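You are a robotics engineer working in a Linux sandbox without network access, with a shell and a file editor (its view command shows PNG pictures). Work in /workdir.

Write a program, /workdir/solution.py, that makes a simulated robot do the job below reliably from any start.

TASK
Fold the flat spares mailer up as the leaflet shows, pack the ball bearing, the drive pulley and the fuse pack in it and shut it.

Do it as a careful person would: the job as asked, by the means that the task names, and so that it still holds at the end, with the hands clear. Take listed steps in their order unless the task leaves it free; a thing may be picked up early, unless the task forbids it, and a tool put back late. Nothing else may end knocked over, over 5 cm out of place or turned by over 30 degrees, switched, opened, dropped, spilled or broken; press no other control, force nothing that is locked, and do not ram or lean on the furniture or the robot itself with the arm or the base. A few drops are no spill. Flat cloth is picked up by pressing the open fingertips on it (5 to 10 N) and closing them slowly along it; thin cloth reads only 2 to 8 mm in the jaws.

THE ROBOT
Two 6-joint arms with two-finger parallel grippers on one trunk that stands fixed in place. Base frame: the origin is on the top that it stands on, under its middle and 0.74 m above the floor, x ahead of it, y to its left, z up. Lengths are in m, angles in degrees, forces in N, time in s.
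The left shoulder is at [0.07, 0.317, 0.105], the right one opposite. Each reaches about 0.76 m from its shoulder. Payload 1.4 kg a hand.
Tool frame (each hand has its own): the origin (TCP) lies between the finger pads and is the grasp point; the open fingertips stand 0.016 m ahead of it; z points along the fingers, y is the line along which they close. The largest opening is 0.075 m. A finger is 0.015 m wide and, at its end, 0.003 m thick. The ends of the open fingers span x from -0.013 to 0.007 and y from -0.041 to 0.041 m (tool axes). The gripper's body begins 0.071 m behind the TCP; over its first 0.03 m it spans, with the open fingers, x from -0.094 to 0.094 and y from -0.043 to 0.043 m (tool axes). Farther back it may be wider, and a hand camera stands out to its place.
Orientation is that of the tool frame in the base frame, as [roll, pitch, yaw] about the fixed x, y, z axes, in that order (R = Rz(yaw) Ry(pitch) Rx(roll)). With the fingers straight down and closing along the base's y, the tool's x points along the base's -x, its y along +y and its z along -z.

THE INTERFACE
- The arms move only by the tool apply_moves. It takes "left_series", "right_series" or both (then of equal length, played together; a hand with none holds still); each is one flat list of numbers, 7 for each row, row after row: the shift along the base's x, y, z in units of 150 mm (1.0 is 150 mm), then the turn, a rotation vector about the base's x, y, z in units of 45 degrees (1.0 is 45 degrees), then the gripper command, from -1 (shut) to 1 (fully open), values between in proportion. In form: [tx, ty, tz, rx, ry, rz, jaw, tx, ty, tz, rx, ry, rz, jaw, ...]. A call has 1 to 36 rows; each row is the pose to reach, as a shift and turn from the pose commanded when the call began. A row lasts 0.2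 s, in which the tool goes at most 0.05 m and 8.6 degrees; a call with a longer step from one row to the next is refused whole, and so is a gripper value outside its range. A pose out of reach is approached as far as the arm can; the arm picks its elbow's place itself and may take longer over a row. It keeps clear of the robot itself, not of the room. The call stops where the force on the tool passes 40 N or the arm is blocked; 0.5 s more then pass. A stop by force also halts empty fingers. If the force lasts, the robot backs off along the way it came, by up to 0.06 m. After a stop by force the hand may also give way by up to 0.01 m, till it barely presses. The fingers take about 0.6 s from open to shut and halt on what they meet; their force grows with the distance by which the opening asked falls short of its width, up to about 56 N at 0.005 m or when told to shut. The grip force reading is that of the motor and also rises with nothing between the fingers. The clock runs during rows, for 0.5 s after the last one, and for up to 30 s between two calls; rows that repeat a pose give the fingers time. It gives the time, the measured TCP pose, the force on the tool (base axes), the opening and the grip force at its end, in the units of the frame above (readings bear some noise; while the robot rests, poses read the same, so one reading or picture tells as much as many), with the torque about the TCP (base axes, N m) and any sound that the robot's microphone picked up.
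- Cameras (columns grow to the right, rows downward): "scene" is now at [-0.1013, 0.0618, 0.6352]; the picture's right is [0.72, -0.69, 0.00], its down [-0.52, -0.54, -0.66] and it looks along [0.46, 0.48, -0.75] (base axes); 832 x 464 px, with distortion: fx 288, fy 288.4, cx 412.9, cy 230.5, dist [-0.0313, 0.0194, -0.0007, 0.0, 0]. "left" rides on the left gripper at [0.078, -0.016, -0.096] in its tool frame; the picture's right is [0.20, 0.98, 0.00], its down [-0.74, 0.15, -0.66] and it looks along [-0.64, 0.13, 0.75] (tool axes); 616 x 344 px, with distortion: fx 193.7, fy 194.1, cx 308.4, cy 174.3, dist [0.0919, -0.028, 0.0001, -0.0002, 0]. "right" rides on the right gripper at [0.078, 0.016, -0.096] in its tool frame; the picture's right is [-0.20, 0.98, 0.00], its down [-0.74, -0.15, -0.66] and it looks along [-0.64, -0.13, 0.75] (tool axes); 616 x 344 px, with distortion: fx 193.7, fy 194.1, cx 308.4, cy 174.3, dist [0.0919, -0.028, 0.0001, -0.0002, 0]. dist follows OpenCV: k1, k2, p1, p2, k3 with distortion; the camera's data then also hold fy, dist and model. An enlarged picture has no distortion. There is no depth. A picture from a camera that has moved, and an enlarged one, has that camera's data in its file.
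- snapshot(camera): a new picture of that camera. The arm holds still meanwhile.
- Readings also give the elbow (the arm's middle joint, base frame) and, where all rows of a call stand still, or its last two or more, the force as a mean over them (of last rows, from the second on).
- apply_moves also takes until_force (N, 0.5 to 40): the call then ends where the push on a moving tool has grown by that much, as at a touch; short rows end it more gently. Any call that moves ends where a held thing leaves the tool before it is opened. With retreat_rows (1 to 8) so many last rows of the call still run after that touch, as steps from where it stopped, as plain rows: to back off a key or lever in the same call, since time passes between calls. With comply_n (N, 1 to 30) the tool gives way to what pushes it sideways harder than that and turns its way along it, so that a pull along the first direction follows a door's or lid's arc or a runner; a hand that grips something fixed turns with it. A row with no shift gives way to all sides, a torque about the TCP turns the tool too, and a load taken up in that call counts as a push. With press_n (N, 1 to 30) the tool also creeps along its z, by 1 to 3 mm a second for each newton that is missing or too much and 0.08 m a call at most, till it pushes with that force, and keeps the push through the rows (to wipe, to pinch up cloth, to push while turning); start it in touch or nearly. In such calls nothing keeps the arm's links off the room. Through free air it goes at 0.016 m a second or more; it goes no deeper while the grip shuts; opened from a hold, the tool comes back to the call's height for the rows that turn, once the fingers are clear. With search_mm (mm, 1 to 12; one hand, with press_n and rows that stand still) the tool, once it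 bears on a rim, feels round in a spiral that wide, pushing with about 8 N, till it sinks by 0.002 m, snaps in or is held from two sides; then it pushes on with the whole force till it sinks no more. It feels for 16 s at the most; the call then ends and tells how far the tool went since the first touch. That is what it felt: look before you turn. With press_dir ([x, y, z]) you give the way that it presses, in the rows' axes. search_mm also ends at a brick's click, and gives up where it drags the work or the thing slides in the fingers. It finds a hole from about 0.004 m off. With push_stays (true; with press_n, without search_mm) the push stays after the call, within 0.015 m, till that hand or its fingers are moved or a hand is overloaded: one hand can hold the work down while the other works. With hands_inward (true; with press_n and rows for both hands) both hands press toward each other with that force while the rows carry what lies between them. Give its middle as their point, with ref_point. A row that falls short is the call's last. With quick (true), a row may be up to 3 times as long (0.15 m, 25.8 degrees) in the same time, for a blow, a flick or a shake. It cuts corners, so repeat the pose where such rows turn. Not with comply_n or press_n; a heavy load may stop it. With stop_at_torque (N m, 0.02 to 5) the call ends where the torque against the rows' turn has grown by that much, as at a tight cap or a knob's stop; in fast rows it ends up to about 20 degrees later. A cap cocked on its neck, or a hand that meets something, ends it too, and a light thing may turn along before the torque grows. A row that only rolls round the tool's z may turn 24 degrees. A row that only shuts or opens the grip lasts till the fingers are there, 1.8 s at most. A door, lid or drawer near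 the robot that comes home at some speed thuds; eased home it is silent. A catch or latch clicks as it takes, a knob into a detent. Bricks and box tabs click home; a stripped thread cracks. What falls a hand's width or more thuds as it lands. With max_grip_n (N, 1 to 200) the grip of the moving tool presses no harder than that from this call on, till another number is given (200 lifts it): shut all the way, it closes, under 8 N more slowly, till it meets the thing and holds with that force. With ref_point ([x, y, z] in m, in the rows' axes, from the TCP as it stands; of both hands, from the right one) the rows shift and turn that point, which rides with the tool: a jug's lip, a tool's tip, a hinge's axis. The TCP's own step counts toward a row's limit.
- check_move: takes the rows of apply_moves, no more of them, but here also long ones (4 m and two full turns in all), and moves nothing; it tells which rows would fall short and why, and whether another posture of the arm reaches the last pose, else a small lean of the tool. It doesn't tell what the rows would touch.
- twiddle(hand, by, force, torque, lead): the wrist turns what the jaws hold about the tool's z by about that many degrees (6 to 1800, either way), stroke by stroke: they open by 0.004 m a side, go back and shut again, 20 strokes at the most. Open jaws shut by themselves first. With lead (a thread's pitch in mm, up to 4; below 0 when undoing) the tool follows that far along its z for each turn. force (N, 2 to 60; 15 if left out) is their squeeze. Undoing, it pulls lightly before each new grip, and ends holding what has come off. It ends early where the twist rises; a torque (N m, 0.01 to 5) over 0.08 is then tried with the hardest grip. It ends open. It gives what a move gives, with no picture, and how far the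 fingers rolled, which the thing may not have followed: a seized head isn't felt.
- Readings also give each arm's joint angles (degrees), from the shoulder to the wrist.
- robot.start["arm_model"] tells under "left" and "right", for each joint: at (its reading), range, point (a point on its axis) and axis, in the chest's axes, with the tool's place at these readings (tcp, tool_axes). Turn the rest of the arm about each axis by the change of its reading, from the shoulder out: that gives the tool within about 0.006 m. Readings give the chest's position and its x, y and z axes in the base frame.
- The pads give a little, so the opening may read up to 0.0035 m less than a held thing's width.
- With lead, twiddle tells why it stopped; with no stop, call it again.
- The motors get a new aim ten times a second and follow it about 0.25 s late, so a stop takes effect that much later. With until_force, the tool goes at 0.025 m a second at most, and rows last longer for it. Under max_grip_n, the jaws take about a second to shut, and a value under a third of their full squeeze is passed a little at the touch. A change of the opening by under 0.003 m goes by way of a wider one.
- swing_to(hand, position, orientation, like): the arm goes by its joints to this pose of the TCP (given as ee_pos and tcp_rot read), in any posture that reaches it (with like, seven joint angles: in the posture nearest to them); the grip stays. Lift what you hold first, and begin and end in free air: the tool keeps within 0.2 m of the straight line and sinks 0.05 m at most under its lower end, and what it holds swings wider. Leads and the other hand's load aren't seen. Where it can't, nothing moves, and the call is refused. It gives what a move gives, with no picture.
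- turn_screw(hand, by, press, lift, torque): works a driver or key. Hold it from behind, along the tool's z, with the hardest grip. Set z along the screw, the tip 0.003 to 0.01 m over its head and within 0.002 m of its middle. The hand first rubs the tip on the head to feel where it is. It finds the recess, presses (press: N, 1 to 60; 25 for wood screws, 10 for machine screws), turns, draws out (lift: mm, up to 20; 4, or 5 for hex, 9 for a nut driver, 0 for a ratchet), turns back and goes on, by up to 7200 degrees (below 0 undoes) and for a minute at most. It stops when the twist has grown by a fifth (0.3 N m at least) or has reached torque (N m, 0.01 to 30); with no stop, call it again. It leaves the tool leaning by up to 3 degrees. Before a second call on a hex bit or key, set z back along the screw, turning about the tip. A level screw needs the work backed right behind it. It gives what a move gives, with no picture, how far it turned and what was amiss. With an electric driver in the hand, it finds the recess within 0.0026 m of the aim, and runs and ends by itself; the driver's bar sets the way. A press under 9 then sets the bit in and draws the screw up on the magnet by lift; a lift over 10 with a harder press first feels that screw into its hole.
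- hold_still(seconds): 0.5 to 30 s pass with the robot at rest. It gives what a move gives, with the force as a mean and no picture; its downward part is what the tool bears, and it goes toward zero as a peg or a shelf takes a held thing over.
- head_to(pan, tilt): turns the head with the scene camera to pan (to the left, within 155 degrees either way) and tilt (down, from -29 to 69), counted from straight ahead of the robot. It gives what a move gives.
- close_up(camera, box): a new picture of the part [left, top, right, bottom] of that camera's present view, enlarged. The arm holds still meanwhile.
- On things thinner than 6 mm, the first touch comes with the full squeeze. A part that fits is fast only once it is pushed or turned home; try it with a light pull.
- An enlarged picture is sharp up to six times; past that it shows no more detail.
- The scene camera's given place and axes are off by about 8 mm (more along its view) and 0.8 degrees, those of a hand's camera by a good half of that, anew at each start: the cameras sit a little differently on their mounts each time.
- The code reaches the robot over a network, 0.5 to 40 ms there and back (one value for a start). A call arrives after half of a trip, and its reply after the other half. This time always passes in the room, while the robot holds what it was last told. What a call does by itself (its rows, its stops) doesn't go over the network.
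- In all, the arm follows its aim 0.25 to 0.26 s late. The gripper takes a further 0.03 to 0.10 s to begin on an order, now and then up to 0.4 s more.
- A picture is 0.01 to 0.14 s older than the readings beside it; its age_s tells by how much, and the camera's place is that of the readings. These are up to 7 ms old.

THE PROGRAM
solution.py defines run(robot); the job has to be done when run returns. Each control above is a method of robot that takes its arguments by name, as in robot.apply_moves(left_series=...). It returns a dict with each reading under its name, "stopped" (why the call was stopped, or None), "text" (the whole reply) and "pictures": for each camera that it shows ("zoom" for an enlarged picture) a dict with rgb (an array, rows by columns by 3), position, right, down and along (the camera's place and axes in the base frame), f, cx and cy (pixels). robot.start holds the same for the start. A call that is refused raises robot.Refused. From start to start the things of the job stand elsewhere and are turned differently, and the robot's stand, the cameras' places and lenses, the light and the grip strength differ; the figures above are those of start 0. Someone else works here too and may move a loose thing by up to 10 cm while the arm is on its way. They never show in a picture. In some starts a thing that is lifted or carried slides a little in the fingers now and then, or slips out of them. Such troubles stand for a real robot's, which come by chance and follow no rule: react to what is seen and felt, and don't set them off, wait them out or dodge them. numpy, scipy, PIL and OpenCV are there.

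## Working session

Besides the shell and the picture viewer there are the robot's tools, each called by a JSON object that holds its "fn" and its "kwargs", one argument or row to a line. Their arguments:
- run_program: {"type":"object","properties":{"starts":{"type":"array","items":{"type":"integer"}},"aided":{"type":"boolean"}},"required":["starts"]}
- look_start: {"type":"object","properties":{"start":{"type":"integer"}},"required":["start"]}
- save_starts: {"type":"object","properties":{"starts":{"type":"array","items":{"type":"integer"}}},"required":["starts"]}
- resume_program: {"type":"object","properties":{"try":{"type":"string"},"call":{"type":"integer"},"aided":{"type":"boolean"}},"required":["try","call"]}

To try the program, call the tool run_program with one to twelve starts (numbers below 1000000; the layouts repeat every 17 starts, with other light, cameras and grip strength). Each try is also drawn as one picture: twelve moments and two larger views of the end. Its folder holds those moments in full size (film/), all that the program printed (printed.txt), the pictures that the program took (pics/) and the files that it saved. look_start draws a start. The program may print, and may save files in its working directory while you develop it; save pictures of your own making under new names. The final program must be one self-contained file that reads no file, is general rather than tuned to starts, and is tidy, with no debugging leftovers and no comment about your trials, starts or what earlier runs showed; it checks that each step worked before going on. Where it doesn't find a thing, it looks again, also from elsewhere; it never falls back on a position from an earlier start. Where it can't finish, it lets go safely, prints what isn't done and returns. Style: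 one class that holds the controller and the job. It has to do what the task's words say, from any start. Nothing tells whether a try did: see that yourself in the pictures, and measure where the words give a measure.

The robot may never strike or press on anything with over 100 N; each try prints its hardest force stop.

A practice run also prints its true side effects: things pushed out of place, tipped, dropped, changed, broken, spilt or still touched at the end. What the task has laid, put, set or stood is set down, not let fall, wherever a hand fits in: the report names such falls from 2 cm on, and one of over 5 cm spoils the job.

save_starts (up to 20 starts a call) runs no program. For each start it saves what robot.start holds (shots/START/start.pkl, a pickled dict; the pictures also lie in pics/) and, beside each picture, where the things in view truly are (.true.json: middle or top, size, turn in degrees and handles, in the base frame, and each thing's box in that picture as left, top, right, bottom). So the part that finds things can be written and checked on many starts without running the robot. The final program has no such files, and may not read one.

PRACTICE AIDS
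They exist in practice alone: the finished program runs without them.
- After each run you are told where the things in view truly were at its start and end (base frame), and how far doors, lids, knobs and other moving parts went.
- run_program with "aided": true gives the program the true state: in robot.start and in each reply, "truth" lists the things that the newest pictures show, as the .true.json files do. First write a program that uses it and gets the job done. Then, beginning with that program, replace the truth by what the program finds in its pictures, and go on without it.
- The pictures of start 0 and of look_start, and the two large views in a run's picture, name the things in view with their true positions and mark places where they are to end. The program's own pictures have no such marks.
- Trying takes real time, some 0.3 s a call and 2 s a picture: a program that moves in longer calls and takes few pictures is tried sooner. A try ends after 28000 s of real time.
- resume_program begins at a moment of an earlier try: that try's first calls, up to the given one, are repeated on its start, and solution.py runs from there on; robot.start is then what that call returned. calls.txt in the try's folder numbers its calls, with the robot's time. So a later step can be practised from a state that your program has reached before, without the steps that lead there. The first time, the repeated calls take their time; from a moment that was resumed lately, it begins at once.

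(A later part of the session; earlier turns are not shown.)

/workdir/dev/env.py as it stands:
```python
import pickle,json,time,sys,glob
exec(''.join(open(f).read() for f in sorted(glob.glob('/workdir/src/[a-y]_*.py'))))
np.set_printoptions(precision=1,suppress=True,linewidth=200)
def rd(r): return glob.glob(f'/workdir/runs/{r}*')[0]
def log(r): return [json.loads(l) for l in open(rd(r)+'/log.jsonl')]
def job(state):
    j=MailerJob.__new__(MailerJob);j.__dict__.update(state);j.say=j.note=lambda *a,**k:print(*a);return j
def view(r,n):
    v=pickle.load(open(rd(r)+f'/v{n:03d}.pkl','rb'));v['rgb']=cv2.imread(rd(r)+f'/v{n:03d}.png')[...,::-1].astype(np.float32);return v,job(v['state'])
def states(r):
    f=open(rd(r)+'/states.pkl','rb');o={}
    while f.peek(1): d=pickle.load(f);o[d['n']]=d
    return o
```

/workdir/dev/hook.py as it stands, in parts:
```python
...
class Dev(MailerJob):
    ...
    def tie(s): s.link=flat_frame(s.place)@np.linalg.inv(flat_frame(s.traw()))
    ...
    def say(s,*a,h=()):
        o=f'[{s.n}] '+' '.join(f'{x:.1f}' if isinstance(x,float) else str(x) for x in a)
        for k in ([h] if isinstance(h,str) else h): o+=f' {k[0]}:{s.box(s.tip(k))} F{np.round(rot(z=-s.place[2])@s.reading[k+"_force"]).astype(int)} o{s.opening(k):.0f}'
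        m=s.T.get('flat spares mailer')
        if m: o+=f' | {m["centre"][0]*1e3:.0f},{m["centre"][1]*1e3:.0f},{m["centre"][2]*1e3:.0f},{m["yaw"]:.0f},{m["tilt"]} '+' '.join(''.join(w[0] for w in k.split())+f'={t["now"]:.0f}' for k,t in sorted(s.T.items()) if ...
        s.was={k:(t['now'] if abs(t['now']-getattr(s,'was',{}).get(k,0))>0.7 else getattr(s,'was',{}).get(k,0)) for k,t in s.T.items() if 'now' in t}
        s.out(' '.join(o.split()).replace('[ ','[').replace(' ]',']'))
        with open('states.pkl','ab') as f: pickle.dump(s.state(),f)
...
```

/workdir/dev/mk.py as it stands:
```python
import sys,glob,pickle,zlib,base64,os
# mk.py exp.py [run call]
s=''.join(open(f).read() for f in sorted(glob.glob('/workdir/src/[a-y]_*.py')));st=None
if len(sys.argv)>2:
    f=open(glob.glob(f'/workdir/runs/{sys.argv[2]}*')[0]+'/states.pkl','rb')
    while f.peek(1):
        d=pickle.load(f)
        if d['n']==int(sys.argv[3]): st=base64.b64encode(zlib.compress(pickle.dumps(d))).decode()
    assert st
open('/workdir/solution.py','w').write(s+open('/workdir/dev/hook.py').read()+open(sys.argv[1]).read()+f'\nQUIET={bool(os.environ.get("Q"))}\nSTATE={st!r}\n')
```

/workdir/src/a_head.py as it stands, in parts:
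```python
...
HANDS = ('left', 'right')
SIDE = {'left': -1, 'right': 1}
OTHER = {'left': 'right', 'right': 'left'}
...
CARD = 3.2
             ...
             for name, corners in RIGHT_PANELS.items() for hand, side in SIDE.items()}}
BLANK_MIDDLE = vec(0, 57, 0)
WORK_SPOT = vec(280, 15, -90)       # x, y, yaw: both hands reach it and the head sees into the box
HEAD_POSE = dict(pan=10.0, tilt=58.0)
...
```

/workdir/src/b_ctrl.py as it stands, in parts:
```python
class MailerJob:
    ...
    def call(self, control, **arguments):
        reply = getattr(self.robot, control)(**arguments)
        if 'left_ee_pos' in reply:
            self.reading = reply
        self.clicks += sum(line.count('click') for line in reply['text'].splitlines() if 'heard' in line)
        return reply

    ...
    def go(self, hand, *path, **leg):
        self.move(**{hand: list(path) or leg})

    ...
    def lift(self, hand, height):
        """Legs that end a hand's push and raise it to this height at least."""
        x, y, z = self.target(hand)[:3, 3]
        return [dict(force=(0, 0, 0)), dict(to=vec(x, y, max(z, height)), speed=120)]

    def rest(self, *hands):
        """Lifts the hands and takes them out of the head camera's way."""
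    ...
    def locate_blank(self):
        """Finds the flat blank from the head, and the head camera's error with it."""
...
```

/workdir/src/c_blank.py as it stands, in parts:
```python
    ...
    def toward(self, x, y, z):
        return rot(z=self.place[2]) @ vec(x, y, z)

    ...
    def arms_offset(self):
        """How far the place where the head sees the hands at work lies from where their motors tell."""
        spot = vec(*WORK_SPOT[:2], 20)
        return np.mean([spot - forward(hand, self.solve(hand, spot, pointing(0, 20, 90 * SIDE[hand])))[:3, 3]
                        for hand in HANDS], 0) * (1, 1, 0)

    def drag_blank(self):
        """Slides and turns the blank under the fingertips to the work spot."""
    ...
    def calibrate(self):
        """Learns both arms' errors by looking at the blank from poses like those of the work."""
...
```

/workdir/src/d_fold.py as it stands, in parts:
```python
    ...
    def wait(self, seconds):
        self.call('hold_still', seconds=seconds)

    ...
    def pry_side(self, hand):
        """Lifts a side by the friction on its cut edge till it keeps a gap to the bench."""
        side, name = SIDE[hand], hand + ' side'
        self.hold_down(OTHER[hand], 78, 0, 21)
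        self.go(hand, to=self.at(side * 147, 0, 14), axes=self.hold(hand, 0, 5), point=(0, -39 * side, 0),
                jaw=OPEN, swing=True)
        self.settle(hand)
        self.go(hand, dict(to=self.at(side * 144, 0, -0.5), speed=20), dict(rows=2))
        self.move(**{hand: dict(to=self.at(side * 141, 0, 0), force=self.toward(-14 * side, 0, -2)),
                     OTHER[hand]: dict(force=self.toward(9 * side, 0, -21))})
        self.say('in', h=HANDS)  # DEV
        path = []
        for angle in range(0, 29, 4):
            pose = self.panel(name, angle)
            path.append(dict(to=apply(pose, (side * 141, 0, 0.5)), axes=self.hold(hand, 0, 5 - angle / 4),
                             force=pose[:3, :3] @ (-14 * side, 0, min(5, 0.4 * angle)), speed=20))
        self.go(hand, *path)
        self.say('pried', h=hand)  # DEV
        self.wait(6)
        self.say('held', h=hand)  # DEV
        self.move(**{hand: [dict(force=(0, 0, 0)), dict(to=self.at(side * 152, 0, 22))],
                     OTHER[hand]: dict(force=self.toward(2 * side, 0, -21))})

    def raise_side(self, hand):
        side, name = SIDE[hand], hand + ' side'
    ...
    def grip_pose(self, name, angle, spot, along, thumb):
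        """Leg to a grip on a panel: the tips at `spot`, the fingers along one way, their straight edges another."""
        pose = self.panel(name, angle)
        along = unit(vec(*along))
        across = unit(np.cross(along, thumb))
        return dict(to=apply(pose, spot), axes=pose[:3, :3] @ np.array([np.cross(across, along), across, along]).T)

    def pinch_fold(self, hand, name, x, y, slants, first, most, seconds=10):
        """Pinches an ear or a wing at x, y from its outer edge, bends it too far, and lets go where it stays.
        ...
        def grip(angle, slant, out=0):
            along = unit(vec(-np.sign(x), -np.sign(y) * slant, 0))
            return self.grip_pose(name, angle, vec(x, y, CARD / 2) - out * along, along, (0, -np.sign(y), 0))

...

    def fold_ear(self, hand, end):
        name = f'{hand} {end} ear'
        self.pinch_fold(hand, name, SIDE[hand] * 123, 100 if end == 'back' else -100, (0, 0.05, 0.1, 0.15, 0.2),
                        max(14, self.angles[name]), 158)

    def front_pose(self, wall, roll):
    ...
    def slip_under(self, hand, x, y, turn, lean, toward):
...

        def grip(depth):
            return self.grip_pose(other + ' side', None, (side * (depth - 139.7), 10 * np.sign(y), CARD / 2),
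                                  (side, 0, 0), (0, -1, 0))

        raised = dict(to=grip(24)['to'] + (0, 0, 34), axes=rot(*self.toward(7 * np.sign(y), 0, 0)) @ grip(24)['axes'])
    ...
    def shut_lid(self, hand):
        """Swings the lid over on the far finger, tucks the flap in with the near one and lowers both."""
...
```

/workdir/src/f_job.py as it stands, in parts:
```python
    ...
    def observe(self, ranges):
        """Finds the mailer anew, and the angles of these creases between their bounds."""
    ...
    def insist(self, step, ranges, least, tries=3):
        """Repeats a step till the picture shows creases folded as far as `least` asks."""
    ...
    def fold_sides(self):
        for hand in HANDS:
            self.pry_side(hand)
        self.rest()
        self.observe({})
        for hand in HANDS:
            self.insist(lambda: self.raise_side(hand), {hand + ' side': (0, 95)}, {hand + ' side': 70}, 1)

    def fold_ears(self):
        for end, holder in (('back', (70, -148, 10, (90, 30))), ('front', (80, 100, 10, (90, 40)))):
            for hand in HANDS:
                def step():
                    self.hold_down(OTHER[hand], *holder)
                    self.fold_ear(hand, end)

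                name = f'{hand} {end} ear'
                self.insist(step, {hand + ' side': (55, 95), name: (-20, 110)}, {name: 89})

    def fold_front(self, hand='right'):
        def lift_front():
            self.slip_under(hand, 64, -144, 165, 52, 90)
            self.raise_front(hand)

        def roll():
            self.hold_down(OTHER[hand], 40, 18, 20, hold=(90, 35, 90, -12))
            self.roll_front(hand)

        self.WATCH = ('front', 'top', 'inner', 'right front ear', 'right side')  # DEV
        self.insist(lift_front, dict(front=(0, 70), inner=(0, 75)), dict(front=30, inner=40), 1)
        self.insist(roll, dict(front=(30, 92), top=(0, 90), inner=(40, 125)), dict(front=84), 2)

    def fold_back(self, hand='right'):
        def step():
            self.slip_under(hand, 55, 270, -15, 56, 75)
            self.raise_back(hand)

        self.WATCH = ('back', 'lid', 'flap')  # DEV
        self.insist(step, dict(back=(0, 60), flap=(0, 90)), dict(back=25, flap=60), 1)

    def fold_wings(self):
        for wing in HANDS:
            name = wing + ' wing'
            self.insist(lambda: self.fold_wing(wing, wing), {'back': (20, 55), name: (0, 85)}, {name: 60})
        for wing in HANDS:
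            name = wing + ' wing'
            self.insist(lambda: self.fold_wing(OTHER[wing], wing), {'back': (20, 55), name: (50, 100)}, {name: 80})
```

View /workdir/view/a.png

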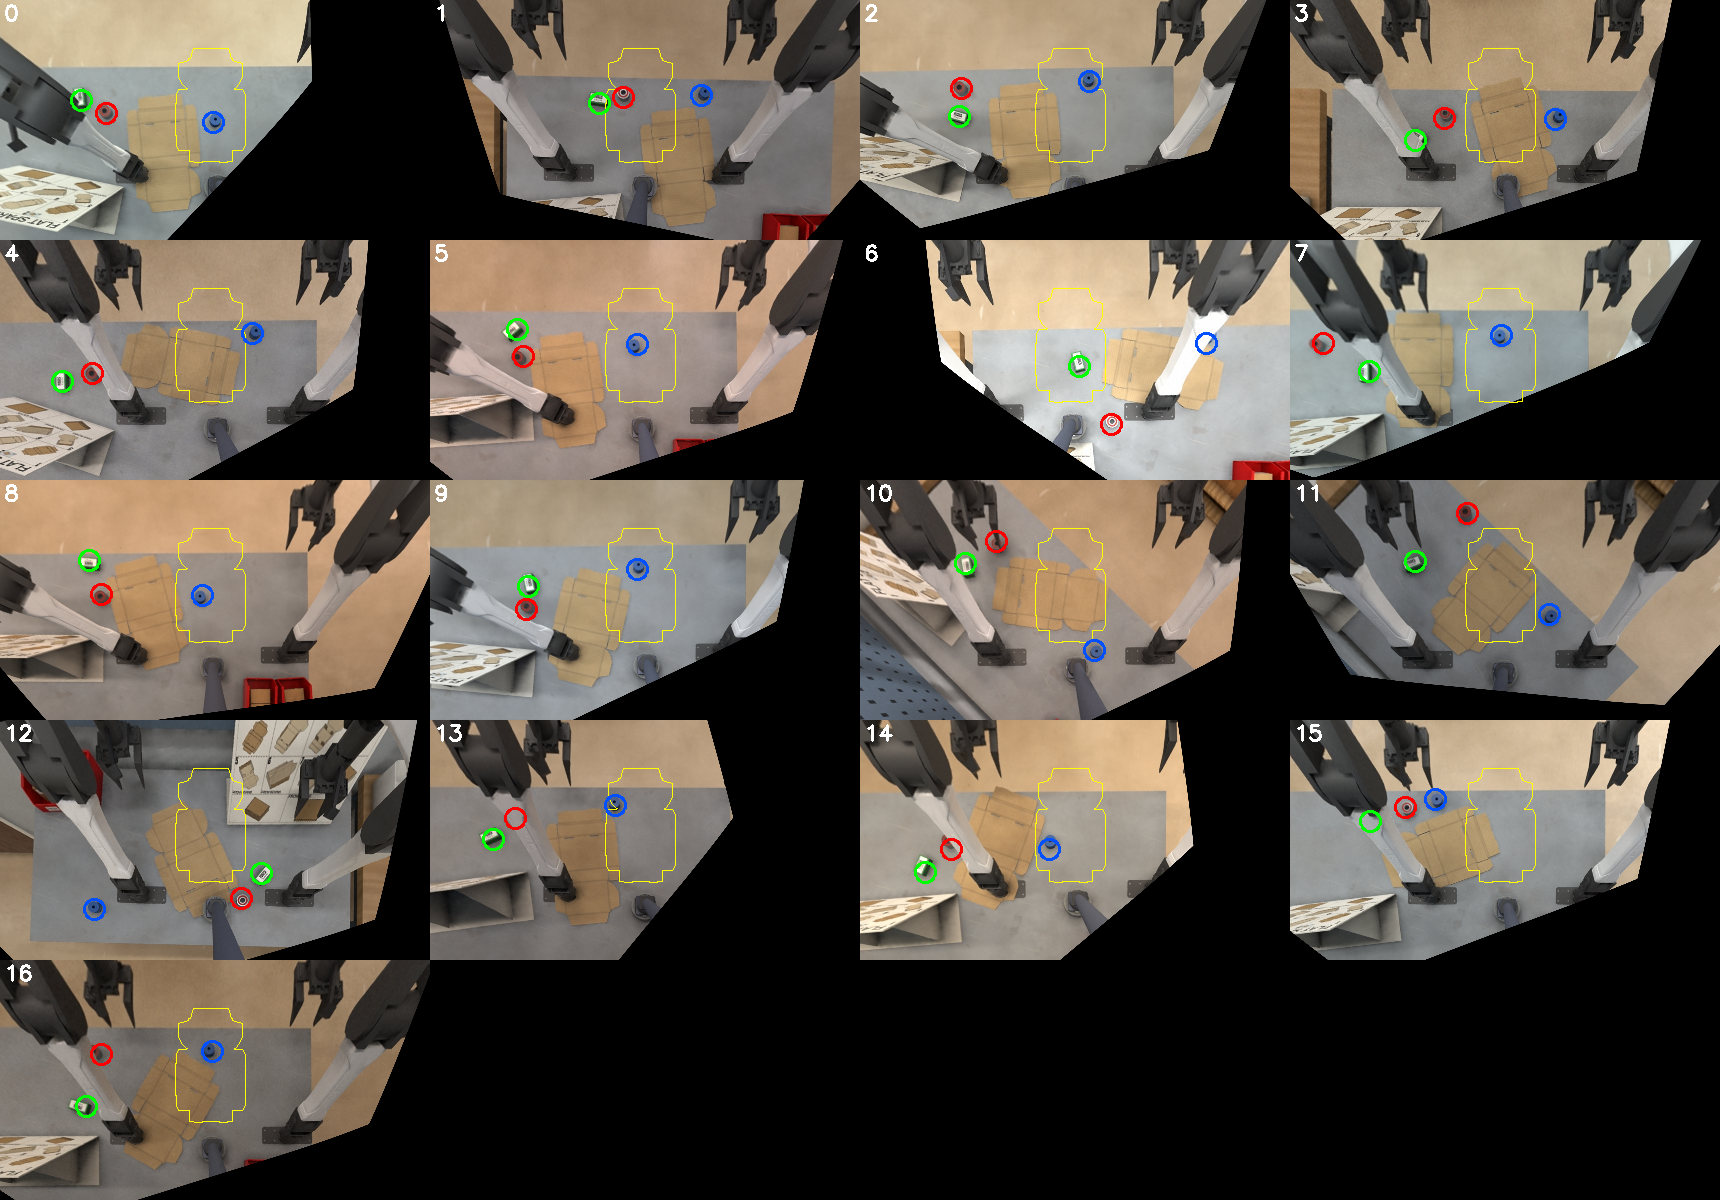

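```bash
cd /workdir && cat > dev/x.py <<'EOF'


def main(s):
    s.rest();s.call('head_to',**HEAD_POSE);s.drag_blank();s.calibrate();s.rest();s.locate_blank();s.tie();s.say('ready',s.place,s.arms_offset())
    s.fold_sides();s.fold_ears();s.fold_front();s.fold_back();s.fold_wings();s.shut_lid('right');s.rest();s.observe(dict(lid=(40,96)));s.wait(20)
    print('DONE')
EOF
Q=1 python3 dev/mk.py dev/x.py
```

```text
(no output)
```

{"fn": "run_program", "kwargs": {
  "starts": [4,21,38,55],
  "aided": true
}}

```text
start 4: the program ran to its end; ended at 275 s after 135 calls; force stops 0; side effects: none; picture: runs/064_start4/film.png
truly, at the start (base frame, m): flat spares mailer middle [0.258, 0.089, 0.002], turned -12.0 degrees; ball bearing middle [0.223, 0.487, 0.009], turned 112.0 degrees; flat spares mailer inside top [0.258, 0.09, 0.003], turned -12.0 degrees; drive pulley middle [0.384, -0.153, 0.009], turned -179.0 degrees; fuse pack middle [0.193, 0.609, 0.009], turned 1.0 degrees; flat spares mailer right lid wing middle [0.398, 0.248, 0.002], turned to 0.0 degrees (shut 90.0, open 0.0); flat spares mailer lid flap middle [0.312, 0.348, 0.002], turned to 0.0 degrees (shut 90.0, open 0.0); flat spares mailer lid middle [0.295, 0.266, 0.002], turned to -0.0 degrees (shut 90.0, open 0.0); flat spares mailer right back ear middle [0.39, 0.156, 0.002], turned to 0.0 degrees (shut 90.0, open 0.0); flat spares mailer back wall middle [0.277, 0.18, 0.002], turned to -0.0 degrees (shut 90.0, open 0.0); flat spares mailer left lid wing middle [0.193, 0.29, 0.002], turned to 0.0 degrees (shut 90.0, open 0.0); flat spares mailer right side middle [0.371, 0.065, 0.002], turned to 0.0 degrees (shut 90.0, open 0.0); flat spares mailer left back ear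 middle [0.164, 0.203, 0.002], turned to 0.0 degrees (shut 90.0, open 0.0); flat spares mailer right front ear middle [0.352, -0.028, 0.002], turned to -0.0 degrees (shut 90.0, open 0.0); flat spares mailer inner wall middle [0.228, -0.056, 0.002], turned to 0.0 degrees (shut 90.0, open 0.0); flat spares mailer left side middle [0.145, 0.112, 0.002], turned to 0.0 degrees (shut 90.0, open 0.0)
truly, at the end (base frame, m): flat spares mailer middle [0.3, 0.024, 0.002], turned -89.0 degrees; ball bearing middle [0.223, 0.487, 0.009], turned 112.0 degrees; flat spares mailer inside top [0.301, 0.024, 0.003], turned -89.0 degrees; drive pulley middle [0.385, -0.171, 0.009], turned -176.0 degrees; flat spares mailer left side middle [0.298, 0.12, 0.025], turned to 79.4 degrees (shut 90.0, open 0.0); flat spares mailer left front ear middle [0.203, 0.118, 0.025], turned to -0.5 degrees (shut 90.0, open 0.0); flat spares mailer left back ear middle [0.39, 0.122, 0.025], turned to -0.5 degrees (shut 90.0, open 0.0); flat spares mailer right side middle [0.302, -0.092, 0.002], turned to 0.0 degrees (shut 90.0, open 0.0); flat spares mailer right front ear middle [0.207, -0.094, 0.002], turned to 0.1 degrees (shut 90.0, open 0.0); flat spares mailer right back ear middle [0.395, -0.09, 0.002], turned to 0.3 degrees (shut 90.0, open 0.0); flat spares mailer left lid wing middle [0.482, 0.133, 0.001], turned to 0.4 degrees (shut 90.0, open 0.0); flat spares mailer front wall middle [0.206, 0.022, 0.002], turned to 0.0 degrees (shut 90.0, open 0.0); flat spares mailer wall top middle [0.179, 0.021, 0.002], turned to 0.3 degrees (shut 90.0, open 0.0); flat spares mailer back wall middle [0.393, 0.026, 0.002], turned to 0.1 degrees (shut 90.0, open 0.0); flat spares mailer inner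 wall middle [0.152, 0.021, 0.002], turned to 0.1 degrees (shut 90.0, open 0.0); flat spares mailer right lid wing middle [0.486, -0.077, 0.001], turned to 0.3 degrees (shut 90.0, open 0.0)
truly, parts that move: flat spares mailer right lid wing turns from 90 (shut) to 0 (open) degrees: 0 at the start, 0 to 0.3 on the way, 0.3 at the end; flat spares mailer lid flap turns from 90 (shut) to 0 (open) degrees: 0 at the start, 0 to 0.5 on the way, 0.5 at the end; flat spares mailer lid turns from 90 (shut) to 0 (open) degrees: -0 at the start, -0.3 to -0 on the way, -0.3 at the end; flat spares mailer right back ear turns from 90 (shut) to 0 (open) degrees: 0 at the start, 0 to 0.4 on the way, 0.3 at the end; flat spares mailer back wall turns from 90 (shut) to 0 (open) degrees: -0 at the start, -0 to 0.2 on the way, 0.1 at the end; flat spares mailer left lid wing turns from 90 (shut) to 0 (open) degrees: 0 at the start, 0 to 0.4 on the way, 0.4 at the end; flat spares mailer right side turns from 90 (shut) to 0 (open) degrees: 0 at the start, -0.1 to 0.2 on the way, 0 at the end; flat spares mailer left back ear turns from 90 (shut) to 0 (open) degrees: 0 at the start, -0.5 to 0.1 on the way, -0.5 at the end
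FAILED 135 the right side does not stay folded

start 21: the program ran to its end; ended at 256 s after 125 calls; force stops 0; side effects: none; picture: runs/064_start21/film.png
truly, at the start (base frame, m): flat spares mailer middle [0.258, 0.089, 0.002], turned -12.0 degrees; ball bearing middle [0.223, 0.487, 0.009], turned 112.0 degrees; flat spares mailer inside top [0.258, 0.09, 0.003], turned -12.0 degrees; drive pulley middle [0.384, -0.153, 0.009], turned -179.0 degrees; fuse pack middle [0.193, 0.609, 0.009], turned 1.0 degrees; flat spares mailer right lid wing middle [0.398, 0.248, 0.002], turned to 0.0 degrees (shut 90.0, open 0.0); flat spares mailer lid flap middle [0.312, 0.348, 0.002], turned to 0.0 degrees (shut 90.0, open 0.0); flat spares mailer lid middle [0.295, 0.266, 0.002], turned to -0.0 degrees (shut 90.0, open 0.0); flat spares mailer right back ear middle [0.39, 0.156, 0.002], turned to 0.0 degrees (shut 90.0, open 0.0); flat spares mailer back wall middle [0.277, 0.18, 0.002], turned to -0.0 degrees (shut 90.0, open 0.0); flat spares mailer left lid wing middle [0.193, 0.29, 0.002], turned to 0.0 degrees (shut 90.0, open 0.0); flat spares mailer right side middle [0.371, 0.065, 0.002], turned to 0.0 degrees (shut 90.0, open 0.0); flat spares mailer left back ear middle [0.164, 0.203, 0.002], turned to 0.0 degrees (shut 90.0, open 0.0); flat spares mailer right front ear middle [0.352, -0.028, 0.002], turned to -0.0 degrees (shut 90.0, open 0.0); flat spares mailer inner wall middle [0.228, -0.056, 0.002], turned to 0.0 degrees (shut 90.0, open 0.0); flat spares mailer left side middle [0.145, 0.112, 0.002], turned to 0.0 degrees (shut 90.0, open 0.0)
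truly, at the end (base frame, m): flat spares mailer middle [0.299, 0.028, 0.002], turned -89.0 degrees; ball bearing middle [0.223, 0.487, 0.009], turned 112.0 degrees; flat spares mailer inside top [0.3, 0.028, 0.003], turned -89.0 degrees; drive pulley middle [0.383, -0.179, 0.009], turned -173.0 degrees; flat spares mailer left side middle [0.297, 0.125, 0.025], turned to 76.7 degrees (shut 90.0, open 0.0); flat spares mailer left front ear middle [0.202, 0.123, 0.025], turned to 0.1 degrees (shut 90.0, open 0.0); flat spares mailer left back ear middle [0.39, 0.126, 0.025], turned to 0.2 degrees (shut 90.0, open 0.0); flat spares mailer right side middle [0.301, -0.088, 0.002], turned to 0.0 degrees (shut 90.0, open 0.0); flat spares mailer right front ear middle [0.206, -0.09, 0.002], turned to 0.3 degrees (shut 90.0, open 0.0); flat spares mailer right back ear middle [0.394, -0.086, 0.002], turned to 0.2 degrees (shut 90.0, open 0.0); flat spares mailer left lid wing middle [0.481, 0.136, 0.002], turned to 0.5 degrees (shut 90.0, open 0.0); flat spares mailer front wall middle [0.205, 0.026, 0.002], turned to 0.1 degrees (shut 90.0, open 0.0); flat spares mailer wall top middle [0.178, 0.025, 0.002], turned to -0.1 degrees (shut 90.0, open 0.0); flat spares mailer back wall middle [0.392, 0.03, 0.002], turned to 0.1 degrees (shut 90.0, open 0.0); flat spares mailer inner wall middle [0.151, 0.025, 0.002], turned to 0.0 degrees (shut 90.0, open 0.0); flat spares mailer right lid wing middle [0.485, -0.074, 0.001], turned to 0.2 degrees (shut 90.0, open 0.0)
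truly, parts that move: flat spares mailer right lid wing turns from 90 (shut) to 0 (open) degrees: 0 at the start, 0 to 0.3 on the way, 0.2 at the end; flat spares mailer lid flap turns from 90 (shut) to 0 (open) degrees: 0 at the start, 0 to 0.4 on the way, 0.3 at the end; flat spares mailer lid turns from 90 (shut) to 0 (open) degrees: -0 at the start, -0.3 to -0 on the way, -0.3 at the end; flat spares mailer right back ear turns from 90 (shut) to 0 (open) degrees: 0 at the start, 0 to 0.2 on the way, 0.2 at the end; flat spares mailer back wall turns from 90 (shut) to 0 (open) degrees: -0 at the start, -0.1 to 0.2 on the way, 0.1 at the end; flat spares mailer left lid wing turns from 90 (shut) to 0 (open) degrees: 0 at the start, 0 to 0.6 on the way, 0.5 at the end; flat spares mailer right side turns from 90 (shut) to 0 (open) degrees: 0 at the start, 0 to 0.2 on the way, 0 at the end; flat spares mailer left back ear turns from 90 (shut) to 0 (open) degrees: 0 at the start, 0 to 0.2 on the way, 0.2 at the end
FAILED 125 the right side does not stay folded

start 38: the program ran to its end; ended at 254 s after 121 calls; force stops 0; side effects: none; picture: runs/064_start38/film.png
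truly, at the start (base frame, m): flat spares mailer middle [0.258, 0.089, 0.002], turned -12.0 degrees; ball bearing middle [0.223, 0.487, 0.009], turned 112.0 degrees; flat spares mailer inside top [0.258, 0.09, 0.003], turned -12.0 degrees; drive pulley middle [0.384, -0.153, 0.009], turned -179.0 degrees; fuse pack middle [0.193, 0.609, 0.009], turned 1.0 degrees; flat spares mailer right lid wing middle [0.398, 0.248, 0.002], turned to 0.0 degrees (shut 90.0, open 0.0); flat spares mailer lid flap middle [0.312, 0.348, 0.002], turned to 0.0 degrees (shut 90.0, open 0.0); flat spares mailer lid middle [0.295, 0.266, 0.002], turned to -0.0 degrees (shut 90.0, open 0.0); flat spares mailer right back ear middle [0.39, 0.156, 0.002], turned to 0.0 degrees (shut 90.0, open 0.0); flat spares mailer back wall middle [0.277, 0.18, 0.002], turned to -0.0 degrees (shut 90.0, open 0.0); flat spares mailer left lid wing middle [0.193, 0.29, 0.002], turned to 0.0 degrees (shut 90.0, open 0.0); flat spares mailer right side middle [0.371, 0.065, 0.002], turned to 0.0 degrees (shut 90.0, open 0.0); flat spares mailer left back ear middle [0.164, 0.203, 0.002], turned to 0.0 degrees (shut 90.0, open 0.0); flat spares mailer right front ear middle [0.352, -0.028, 0.002], turned to -0.0 degrees (shut 90.0, open 0.0); flat spares mailer inner wall middle [0.228, -0.056, 0.002], turned to 0.0 degrees (shut 90.0, open 0.0); flat spares mailer left side middle [0.145, 0.112, 0.002], turned to 0.0 degrees (shut 90.0, open 0.0)
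truly, at the end (base frame, m): flat spares mailer middle [0.299, 0.025, 0.002], turned -89.0 degrees; ball bearing middle [0.223, 0.487, 0.009], turned 112.0 degrees; flat spares mailer inside top [0.3, 0.025, 0.003], turned -89.0 degrees; drive pulley middle [0.383, -0.182, 0.009], turned -174.0 degrees; flat spares mailer left side middle [0.297, 0.121, 0.025], turned to 78.8 degrees (shut 90.0, open 0.0); flat spares mailer left front ear middle [0.202, 0.119, 0.025], turned to -0.1 degrees (shut 90.0, open 0.0); flat spares mailer left back ear middle [0.389, 0.123, 0.025], turned to -0.2 degrees (shut 90.0, open 0.0); flat spares mailer right front ear middle [0.206, -0.093, 0.002], turned to 0.4 degrees (shut 90.0, open 0.0); flat spares mailer right side middle [0.301, -0.091, 0.002], turned to 0.1 degrees (shut 90.0, open 0.0); flat spares mailer right back ear middle [0.394, -0.089, 0.002], turned to 0.2 degrees (shut 90.0, open 0.0); flat spares mailer left lid wing middle [0.481, 0.134, 0.001], turned to 0.4 degrees (shut 90.0, open 0.0); flat spares mailer front wall middle [0.205, 0.023, 0.002], turned to 0.1 degrees (shut 90.0, open 0.0); flat spares mailer wall top middle [0.178, 0.022, 0.002], turned to -0.1 degrees (shut 90.0, open 0.0); flat spares mailer back wall middle [0.392, 0.027, 0.002], turned to 0.1 degrees (shut 90.0, open 0.0); flat spares mailer inner wall middle [0.151, 0.021, 0.002], turned to 0.1 degrees (shut 90.0, open 0.0); flat spares mailer right lid wing middle [0.485, -0.076, 0.001], turned to 0.2 degrees (shut 90.0, open 0.0)
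truly, parts that move: flat spares mailer right lid wing turns from 90 (shut) to 0 (open) degrees: 0 at the start, 0 to 0.3 on the way, 0.2 at the end; flat spares mailer lid flap turns from 90 (shut) to 0 (open) degrees: 0 at the start, 0 to 0.4 on the way, 0.4 at the end; flat spares mailer lid turns from 90 (shut) to 0 (open) degrees: -0 at the start, -0.4 to -0 on the way, -0.4 at the end; flat spares mailer right back ear turns from 90 (shut) to 0 (open) degrees: 0 at the start, 0 to 0.2 on the way, 0.2 at the end; flat spares mailer back wall turns from 90 (shut) to 0 (open) degrees: -0 at the start, -0 to 0.2 on the way, 0.1 at the end; flat spares mailer left lid wing turns from 90 (shut) to 0 (open) degrees: 0 at the start, 0 to 0.4 on the way, 0.4 at the end; flat spares mailer right side turns from 90 (shut) to 0 (open) degrees: 0 at the start, -0.1 to 0.2 on the way, 0.1 at the end; flat spares mailer left back ear turns from 90 (shut) to 0 (open) degrees: 0 at the start, -0.2 to 0.2 on the way, -0.2 at the end
FAILED 121 the right side does not stay folded

start 55: the program ran to its end; ended at 255 s after 122 calls; force stops 0; side effects: none; picture: runs/064_start55/film.png
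truly, at the start (base frame, m): flat spares mailer middle [0.258, 0.089, 0.002], turned -12.0 degrees; ball bearing middle [0.223, 0.487, 0.009], turned 112.0 degrees; flat spares mailer inside top [0.258, 0.09, 0.003], turned -12.0 degrees; drive pulley middle [0.384, -0.153, 0.009], turned -179.0 degrees; fuse pack middle [0.193, 0.609, 0.009], turned 1.0 degrees; flat spares mailer right lid wing middle [0.398, 0.248, 0.002], turned to 0.0 degrees (shut 90.0, open 0.0); flat spares mailer lid flap middle [0.312, 0.348, 0.002], turned to 0.0 degrees (shut 90.0, open 0.0); flat spares mailer lid middle [0.295, 0.266, 0.002], turned to -0.0 degrees (shut 90.0, open 0.0); flat spares mailer right back ear middle [0.39, 0.156, 0.002], turned to 0.0 degrees (shut 90.0, open 0.0); flat spares mailer back wall middle [0.277, 0.18, 0.002], turned to -0.0 degrees (shut 90.0, open 0.0); flat spares mailer left lid wing middle [0.193, 0.29, 0.002], turned to 0.0 degrees (shut 90.0, open 0.0); flat spares mailer right side middle [0.371, 0.065, 0.002], turned to 0.0 degrees (shut 90.0, open 0.0); flat spares mailer left back ear middle [0.164, 0.203, 0.002], turned to 0.0 degrees (shut 90.0, open 0.0); flat spares mailer right front ear middle [0.352, -0.028, 0.002], turned to -0.0 degrees (shut 90.0, open 0.0); flat spares mailer inner wall middle [0.228, -0.056, 0.002], turned to 0.0 degrees (shut 90.0, open 0.0); flat spares mailer left side middle [0.145, 0.112, 0.002], turned to 0.0 degrees (shut 90.0, open 0.0)
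truly, at the end (base frame, m): flat spares mailer middle [0.299, 0.023, 0.002], turned -87.0 degrees; ball bearing middle [0.223, 0.487, 0.009], turned 112.0 degrees; flat spares mailer inside top [0.301, 0.023, 0.003], turned -87.0 degrees; drive pulley middle [0.377, -0.175, 0.009], turned -174.0 degrees; flat spares mailer left side middle [0.294, 0.119, 0.025], turned to 78.9 degrees (shut 90.0, open 0.0); flat spares mailer left front ear middle [0.199, 0.114, 0.025], turned to -0.1 degrees (shut 90.0, open 0.0); flat spares mailer right front ear middle [0.211, -0.098, 0.002], turned to 0.0 degrees (shut 90.0, open 0.0); flat spares mailer right side middle [0.306, -0.093, 0.002], turned to 0.0 degrees (shut 90.0, open 0.0); flat spares mailer left back ear middle [0.386, 0.124, 0.025], turned to -0.2 degrees (shut 90.0, open 0.0); flat spares mailer right back ear middle [0.398, -0.087, 0.002], turned to 0.2 degrees (shut 90.0, open 0.0); flat spares mailer left lid wing middle [0.477, 0.138, 0.002], turned to 0.3 degrees (shut 90.0, open 0.0); flat spares mailer front wall middle [0.206, 0.018, 0.002], turned to 0.1 degrees (shut 90.0, open 0.0); flat spares mailer wall top middle [0.179, 0.016, 0.002], turned to -0.0 degrees (shut 90.0, open 0.0); flat spares mailer back wall middle [0.392, 0.028, 0.002], turned to 0.1 degrees (shut 90.0, open 0.0); flat spares mailer right lid wing middle [0.489, -0.072, 0.001], turned to 0.3 degrees (shut 90.0, open 0.0); flat spares mailer inner wall middle [0.152, 0.015, 0.002], turned to -0.0 degrees (shut 90.0, open 0.0)
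truly, parts that move: flat spares mailer right lid wing turns from 90 (shut) to 0 (open) degrees: 0 at the start, 0 to 0.3 on the way, 0.3 at the end; flat spares mailer lid flap turns from 90 (shut) to 0 (open) degrees: 0 at the start, 0 to 0.4 on the way, 0.4 at the end; flat spares mailer lid turns from 90 (shut) to 0 (open) degrees: -0 at the start, -0.3 to -0 on the way, -0.3 at the end; flat spares mailer right back ear turns from 90 (shut) to 0 (open) degrees: 0 at the start, 0 to 0.2 on the way, 0.2 at the end; flat spares mailer back wall turns from 90 (shut) to 0 (open) degrees: -0 at the start, -0 to 0.2 on the way, 0.1 at the end; flat spares mailer left lid wing turns from 90 (shut) to 0 (open) degrees: 0 at the start, 0 to 0.4 on the way, 0.3 at the end; flat spares mailer right side turns from 90 (shut) to 0 (open) degrees: 0 at the start, 0 to 0.2 on the way, 0 at the end; flat spares mailer left back ear turns from 90 (shut) to 0 (open) degrees: 0 at the start, -0.2 to 0.2 on the way, -0.2 at the end
FAILED 122 the right side does not stay folded
```

```bash
cd /workdir; for s in 4 21 38 55; do sed -n '/ready/,$p' runs/064_start$s/say.txt | cut -c1-130 | head -9; done
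```

```text
[89] ready [281.6 24.5 -88.5] [-16.8 6.6 -0.] | 300,25,2,-89,0
[95] in l:[-142.2 -0.2 0.5] F[-20 -5 1] o75 r:[77.8 -2.5 3.6] F[11 0 26] o0 | 300,25,2,-89,0
[96] pried l:[-138.5 -0.3 22.3] F[-20 -5 0] o75 | 300,25,2,-89,0 ls=26
[97] held l:[-137.8 -0. 23.7] F[-20 -5 1] o75 | 300,25,2,-89,0 ls=27
[105] in l:[-77.2 -1. 4.] F[-8 1 24] o0 r:[74.7 22.2 10.6] F[4 -4 -1] o75 | 300,25,2,-89,0 ls=11
[106] pried r:[47.5 22.1 30.3] F[6 -6 -2] o75 | 300,25,2,-89,0
[107] held r:[48.6 20.3 30.1] F[4 -6 -2] o75 | 300,24,2,-89,0
obs111 [280.4 23.4 -88.7] err[-1.2 0.3 -0.2] 1.00
[112] rests | 300,24,2,-89,0
[78] ready [280.3 33.8 -88.] [-15.9 11. -0.] | 299,29,2,-89,0
[85] in l:[-141.2 -0.1 0.1] F[-17 -5 2] o75 r:[77. -2.7 4.5] F[10 0 25] o0 | 299,29,2,-89,0
[86] pried l:[-137. -0.9 23.7] F[-21 -6 1] o75 | 299,29,2,-89,0 ls=28
[87] held l:[-136.2 -0.9 25.4] F[-20 -5 2] o75 | 299,29,2,-89,0 ls=30
[95] in l:[-77.2 -0.5 3.] F[-7 0 24] o0 r:[75.5 20.4 9.2] F[4 -3 -1] o75 | 300,29,2,-89,0 ls=13
[96] pried r:[48.7 20.3 30.5] F[6 -5 -1] o75 | 299,28,2,-89,0
[97] held r:[49.1 20.1 30.5] F[6 -5 -2] o75 | 299,28,2,-89,0
obs101 [279.1 32.5 -88.2] err[-1.2 0. -0.1] 1.00
[102] rests | 299,28,2,-89,0
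[78] ready [280.3 32.2 -87.4] [-15.7 13.2 -0.] | 299,26,2,-89,0
[83] in l:[-142.7 1.6 0.6] F[-18 -7 1] o75 r:[77.8 -2.2 4.6] F[10 0 26] o0 | 299,26,2,-89,0
[84] pried l:[-138.2 1.1 23.7] F[-22 -5 2] o75 | 299,26,2,-89,0 ls=28
[85] held l:[-137.2 1.4 25.7] F[-20 -4 2] o75 | 299,26,2,-89,0 ls=30
[93] in l:[-77.4 -0.4 4.] F[-6 2 25] o0 r:[75.6 19.7 9.8] F[3 -3 -2] o75 | 299,26,2,-89,0 ls=13
[94] pried r:[48.5 20.3 30.2] F[6 -6 -2] o75 | 299,26,2,-89,0
[95] held r:[49.1 19.7 30.] F[5 -4 -1] o75 | 299,25,2,-89,0
obs99 [279.5 30.9 -87.7] err[-0.6 0.1 -0.1] 1.00
[100] rests | 299,25,2,-89,0
[77] ready [277.9 14.8 -87.] [-19.1 -3.3 -0.] | 300,24,2,-87,0
[84] in l:[-141.7 -1.2 0.2] F[-19 -6 0] o75 r:[76.4 -3.3 4.6] F[10 1 25] o0 | 300,24,2,-87,0
[85] pried l:[-135.8 -1.7 27.1] F[-20 -5 2] o75 | 300,24,2,-87,0 ls=33
[86] held l:[-134.4 -1.6 28.9] F[-19 -4 3] o75 | 300,24,2,-87,0 ls=36
[94] in l:[-76.7 -1.4 3.4] F[-9 -1 24] o0 r:[76.9 18. 8.7] F[4 -4 -2] o75 | 300,24,2,-87,0 ls=16
[95] pried r:[49.2 20.6 29.9] F[6 -6 0] o75 | 300,24,2,-87,0
[96] held r:[50. 20. 29.4] F[5 -5 -2] o75 | 300,23,2,-87,0
obs100 [276.5 13.5 -87.2] err[-0.6 -0. -0.3] 1.00
[101] rests | 299,23,2,-87,0
```

```bash
cd /workdir && python3 - <<'EOF'
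s=open('src/d_fold.py').read()
s=s.replace("""                     OTHER[hand]: dict(force=self.toward(2 * side, 0, -21))})
""","""                     OTHER[hand]: dict(force=self.toward(2 * side, 0, -21))})
        self.go(OTHER[hand], *self.lift(OTHER[hand], 25))
""")
open('src/d_fold.py','w').write(s)
EOF
cat > dev/x.py <<'EOF'


def main(s):
    s.fold_sides();s.fold_ears();s.fold_front();s.fold_back();s.fold_wings();s.shut_lid('right');s.rest();s.observe(dict(lid=(40,96)));s.wait(20)
    print('DONE')
EOF
Q=1 python3 dev/mk.py dev/x.py 064_start4 89
```

```text
(no output)
```

{"fn": "resume_program", "kwargs": {
  "try": "064_start4",
  "call": 89,
  "aided": true
}}

```text
start 4: the program ran to its end; ended at 378 s after 76 calls; force stops 0; side effects: none; picture: runs/065_start4/film.png
truly, at the start (base frame, m): flat spares mailer middle [0.258, 0.089, 0.002], turned -12.0 degrees; ball bearing middle [0.223, 0.487, 0.009], turned 112.0 degrees; flat spares mailer inside top [0.258, 0.09, 0.003], turned -12.0 degrees; drive pulley middle [0.384, -0.153, 0.009], turned -179.0 degrees; fuse pack middle [0.193, 0.609, 0.009], turned 1.0 degrees; flat spares mailer right lid wing middle [0.398, 0.248, 0.002], turned to 0.0 degrees (shut 90.0, open 0.0); flat spares mailer lid flap middle [0.312, 0.348, 0.002], turned to 0.0 degrees (shut 90.0, open 0.0); flat spares mailer lid middle [0.295, 0.266, 0.002], turned to -0.0 degrees (shut 90.0, open 0.0); flat spares mailer right back ear middle [0.39, 0.156, 0.002], turned to 0.0 degrees (shut 90.0, open 0.0); flat spares mailer back wall middle [0.277, 0.18, 0.002], turned to -0.0 degrees (shut 90.0, open 0.0); flat spares mailer left lid wing middle [0.193, 0.29, 0.002], turned to 0.0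 degrees (shut 90.0, open 0.0); flat spares mailer right side middle [0.371, 0.065, 0.002], turned to 0.0 degrees (shut 90.0, open 0.0); flat spares mailer left back ear middle [0.164, 0.203, 0.002], turned to 0.0 degrees (shut 90.0, open 0.0); flat spares mailer right front ear middle [0.352, -0.028, 0.002], turned to -0.0 degrees (shut 90.0, open 0.0); flat spares mailer inner wall middle [0.228, -0.056, 0.002], turned to 0.0 degrees (shut 90.0, open 0.0); flat spares mailer left side middle [0.145, 0.112, 0.002], turned to 0.0 degrees (shut 90.0, open 0.0)
truly, at the end (base frame, m): flat spares mailer middle [0.307, 0.022, 0.002], turned -90.0 degrees; ball bearing middle [0.223, 0.487, 0.009], turned 112.0 degrees; flat spares mailer inside top [0.309, 0.022, 0.003], turned -90.0 degrees; drive pulley middle [0.383, -0.174, 0.009], turned -176.0 degrees; fuse pack middle [0.193, 0.609, 0.009], turned 1.0 degrees; flat spares mailer left side middle [0.307, 0.12, 0.025], turned to 75.1 degrees (shut 90.0, open 0.0); flat spares mailer left front ear middle [0.213, 0.12, 0.025], turned to -0.1 degrees (shut 90.0, open 0.0); flat spares mailer left back ear middle [0.371, 0.094, 0.032], turned to 94.2 degrees (shut 90.0, open 0.0); flat spares mailer right side middle [0.307, -0.074, 0.025], turned to 78.5 degrees (shut 90.0, open 0.0); flat spares mailer right front ear middle [0.212, -0.074, 0.025], turned to -0.1 degrees (shut 90.0, open 0.0); flat spares mailer right back ear middle [0.4, -0.074, 0.025], turned to -0.2 degrees (shut 90.0, open 0.0); flat spares mailer left lid wing middle [0.492, 0.127, 0.001], turned to 0.4 degrees (shut 90.0, open 0.0); flat spares mailer front wall middle [0.214, 0.023, 0.002], turned to 0.0 degrees (shut 90.0, open 0.0);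 flat spares mailer wall top middle [0.187, 0.023, 0.002], turned to -0.1 degrees (shut 90.0, open 0.0); flat spares mailer inner wall middle [0.16, 0.023, 0.002], turned to 0.1 degrees (shut 90.0, open 0.0); flat spares mailer back wall middle [0.401, 0.022, 0.002], turned to 0.1 degrees (shut 90.0, open 0.0)
truly, parts that move: flat spares mailer right lid wing turns from 90 (shut) to 0 (open) degrees: 0 at the start, 0 to 0.3 on the way, 0.3 at the end; flat spares mailer lid flap turns from 90 (shut) to 0 (open) degrees: 0 at the start, 0 to 0.5 on the way, 0.5 at the end; flat spares mailer lid turns from 90 (shut) to 0 (open) degrees: -0 at the start, -0.7 to -0 on the way, -0.7 at the end; flat spares mailer right back ear turns from 90 (shut) to 0 (open) degrees: 0 at the start, -0.2 to 0.1 on the way, -0.2 at the end; flat spares mailer back wall turns from 90 (shut) to 0 (open) degrees: -0 at the start, -0 to 1.6 on the way, 0.1 at the end; flat spares mailer left lid wing turns from 90 (shut) to 0 (open) degrees: 0 at the start, 0 to 0.4 on the way, 0.4 at the end; flat spares mailer right side turns from 90 (shut) to 0 (open) degrees: 0 at the start, 0 to 133.5 on the way, 78.5 at the end; flat spares mailer left back ear turns from 90 (shut) to 0 (open) degrees: 0 at the start, -0.2 to 158.5 on the way, 94.2 at the end
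Folding the right back ear was cut short: a hand fell short of its path
Folding the right back ear was cut short: a hand fell short of its path
Folding the right back ear was cut short: a hand fell short of its path
FAILED 165 the right back ear does not stay folded
```

```bash
cd /workdir; cut -c1-400 runs/065*/say.txt | grep -v -e pried -e '] in ' -e rests | sed 's/| [0-9,-]*//'
```

```text
[98] held l:[-135.7 0.7 27.7] F[-20 -4 3] o75  ls=33
[109] held r:[133.9 -1.9 27.1] F[20 -4 3] o75  rs=34
obs114 [280.5 25.1 -88.4] err[-1.1 0.2 0.1] 1.00
[117] under l:[-126. -0.6 1.2] F[-6 4 -2] o0  ls=17
[119] over l:[-68.4 -0.7 26.7] F[-4 -1 5] o0  ls=134
obs123 [279.9 25. -88.4] err[-1.6 -0.1 0.2] 1.00 ls=79-2
[129] under r:[127.6 3. 3.4] F[6 4 0] o0  rs=18
[131] over r:[68.8 -0.4 25.3] F[4 1 5] o0  rs=134
obs135 [280.4 25. -88.3] err[-1.2 -0.2 0.2] 1.00 rs=79-1
[138] pinched 0.2 l:[-88.1 99.1 29.2] F[0 4 1] o2  lbe=14 ls=78 rs=79
[140] over l:[-84. 34.1 34.] F[5 2 -1] o2  bw=2 fw=-4 iw=2 lbe=158 ls=75 wt=1
obs144 [282. 23.7 -89. ] err[-0.5 -0.2 0.1] 1.00 ls=75-2 lbe=95-1
  >>145 left hand out of reach, approached as far as the arm can: row 30 (row 30: the arm would meet the robot's body; short by 0.009 m and 2.0 degrees)
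obs151 [282.5 23.4 -89.1] err[-0.4 -0.5 -0.1] 1.00 rs=79-1 rbe=-0+1
  >>152 left hand out of reach, approached as far as the arm can: row 30 (row 30: the arm would meet the robot's body; short by 0.007 m and 2.0 degrees)
obs158 [286.9 21.6 -89.4] err[-0.6 -0.6 0.1] 1.00 rs=79-1 rbe=-0+1
  >>159 left hand out of reach, approached as far as the arm can: row 31 (row 31: the arm would meet the robot's body; short by 0.02 m and 4.0 degrees)
obs165 [288.3 21.9 -89.9] err[-0.3 -0.3 0. ] 1.00 rs=78-1 rbe=-0+1
[165] FAILED the right back ear does not stay folded l:[-282.2 -42. 99.9] F[-1 0 -2] o20 r:[321.4 -44. 105.8] F[2 4 2] o60  bw=0 fw=0 iw=0 lbe=94 wt=-0
[165] end t= 378.3 
```

```bash
cd /workdir && python3 - <<'EOF'
s=open('src/d_fold.py').read()
s=s.replace("""    def fold_ear(self, hand, end):
        name = f'{hand} {end} ear'
        self.pinch_fold(hand, name, SIDE[hand] * 123, 100 if end == 'back' else -100, (0, 0.05, 0.1, 0.15, 0.2),
                        max(14, self.angles[name]), 158)
""","""    def side_grip(self, hand, y, depth):
        \"\"\"Leg that sets the fingers astride the hand's own side, this far below its top.\"\"\"
        side = SIDE[hand]
        return self.grip_pose(hand + ' side', None, (side * (139.7 - depth), y, CARD / 2), (-side, 0, 0), (0, -1, 0))

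    def fold_ear(self, hand, end):
        \"\"\"Folds an ear in while the other hand holds the mailer by its other side.\"\"\"
        name, other, way = f'{hand} {end} ear', OTHER[hand], 1 if end == 'back' else -1
        above, astride = (self.side_grip(other, -30 * way, depth) for depth in (-22, 18))
        self.go(other, dict(above, jaw=45, point=(0, 0, 0), swing=True), astride, dict(jaw=0, rows=4))
        self.pinch_fold(hand, name, SIDE[hand] * 123, 100 * way, (0, 0.05, 0.1, 0.15, 0.2),
                        max(14, self.angles[name]), 158)
        self.go(other, dict(jaw=25, rows=3), above)
""")
s=s.replace("""        def grip(depth):
            return self.grip_pose(other + ' side', None, (side * (depth - 139.7), 10 * np.sign(y), CARD / 2),
                                  (side, 0, 0), (0, -1, 0))
""","""        def grip(depth):
            return self.side_grip(other, 10 * np.sign(y), depth)
""")
open('src/d_fold.py','w').write(s)
s=open('src/f_job.py').read()
a=s.index("    def fold_ears");b=s.index("    def fold_front")
s=s[:a]+'''    def fold_ears(self):
        for hand in HANDS:
            for end in ('back', 'front'):
                name = f'{hand} {end} ear'
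                self.insist(lambda: self.fold_ear(hand, end), {**STANDING_SIDES, name: (-20, 110)}, {name: 88})

'''+s[b:]
open('src/f_job.py','w').write(s)
s=open('src/a_head.py').read().replace("BLANK_MIDDLE = ","STANDING_SIDES = {hand + ' side': (55, 95) for hand in HANDS}\nBLANK_MIDDLE = ");open('src/a_head.py','w').write(s)
EOF
sed -i 's/s.fold_sides();//' dev/x.py;  python3 dev/dry.py dev/x.py 065 144 | cut -c1-170 | grep -v "^[a-z_]* {[^}]*}\( [lr]f:[a-z]*=[0-9]\)*$"; Q=1 python3 dev/mk.py dev/x.py 065 144
```

```text
pinch_fold {'r':[97,101,71]} right q=[28. 43. 55. 81. 13. 14.]
pinch_fold {'r':[86,34,35]} right q=[  43.    9.  111.   50.    8. -114.]
trace {'r':[50,-66,10]} rf:inner=1 rb:inner=7 rf:rfe=1
raise_back {'r':[100,170,152]} rb:rw=6 rf:lid=1 rf:rw=1
DONE
dry time 449
```

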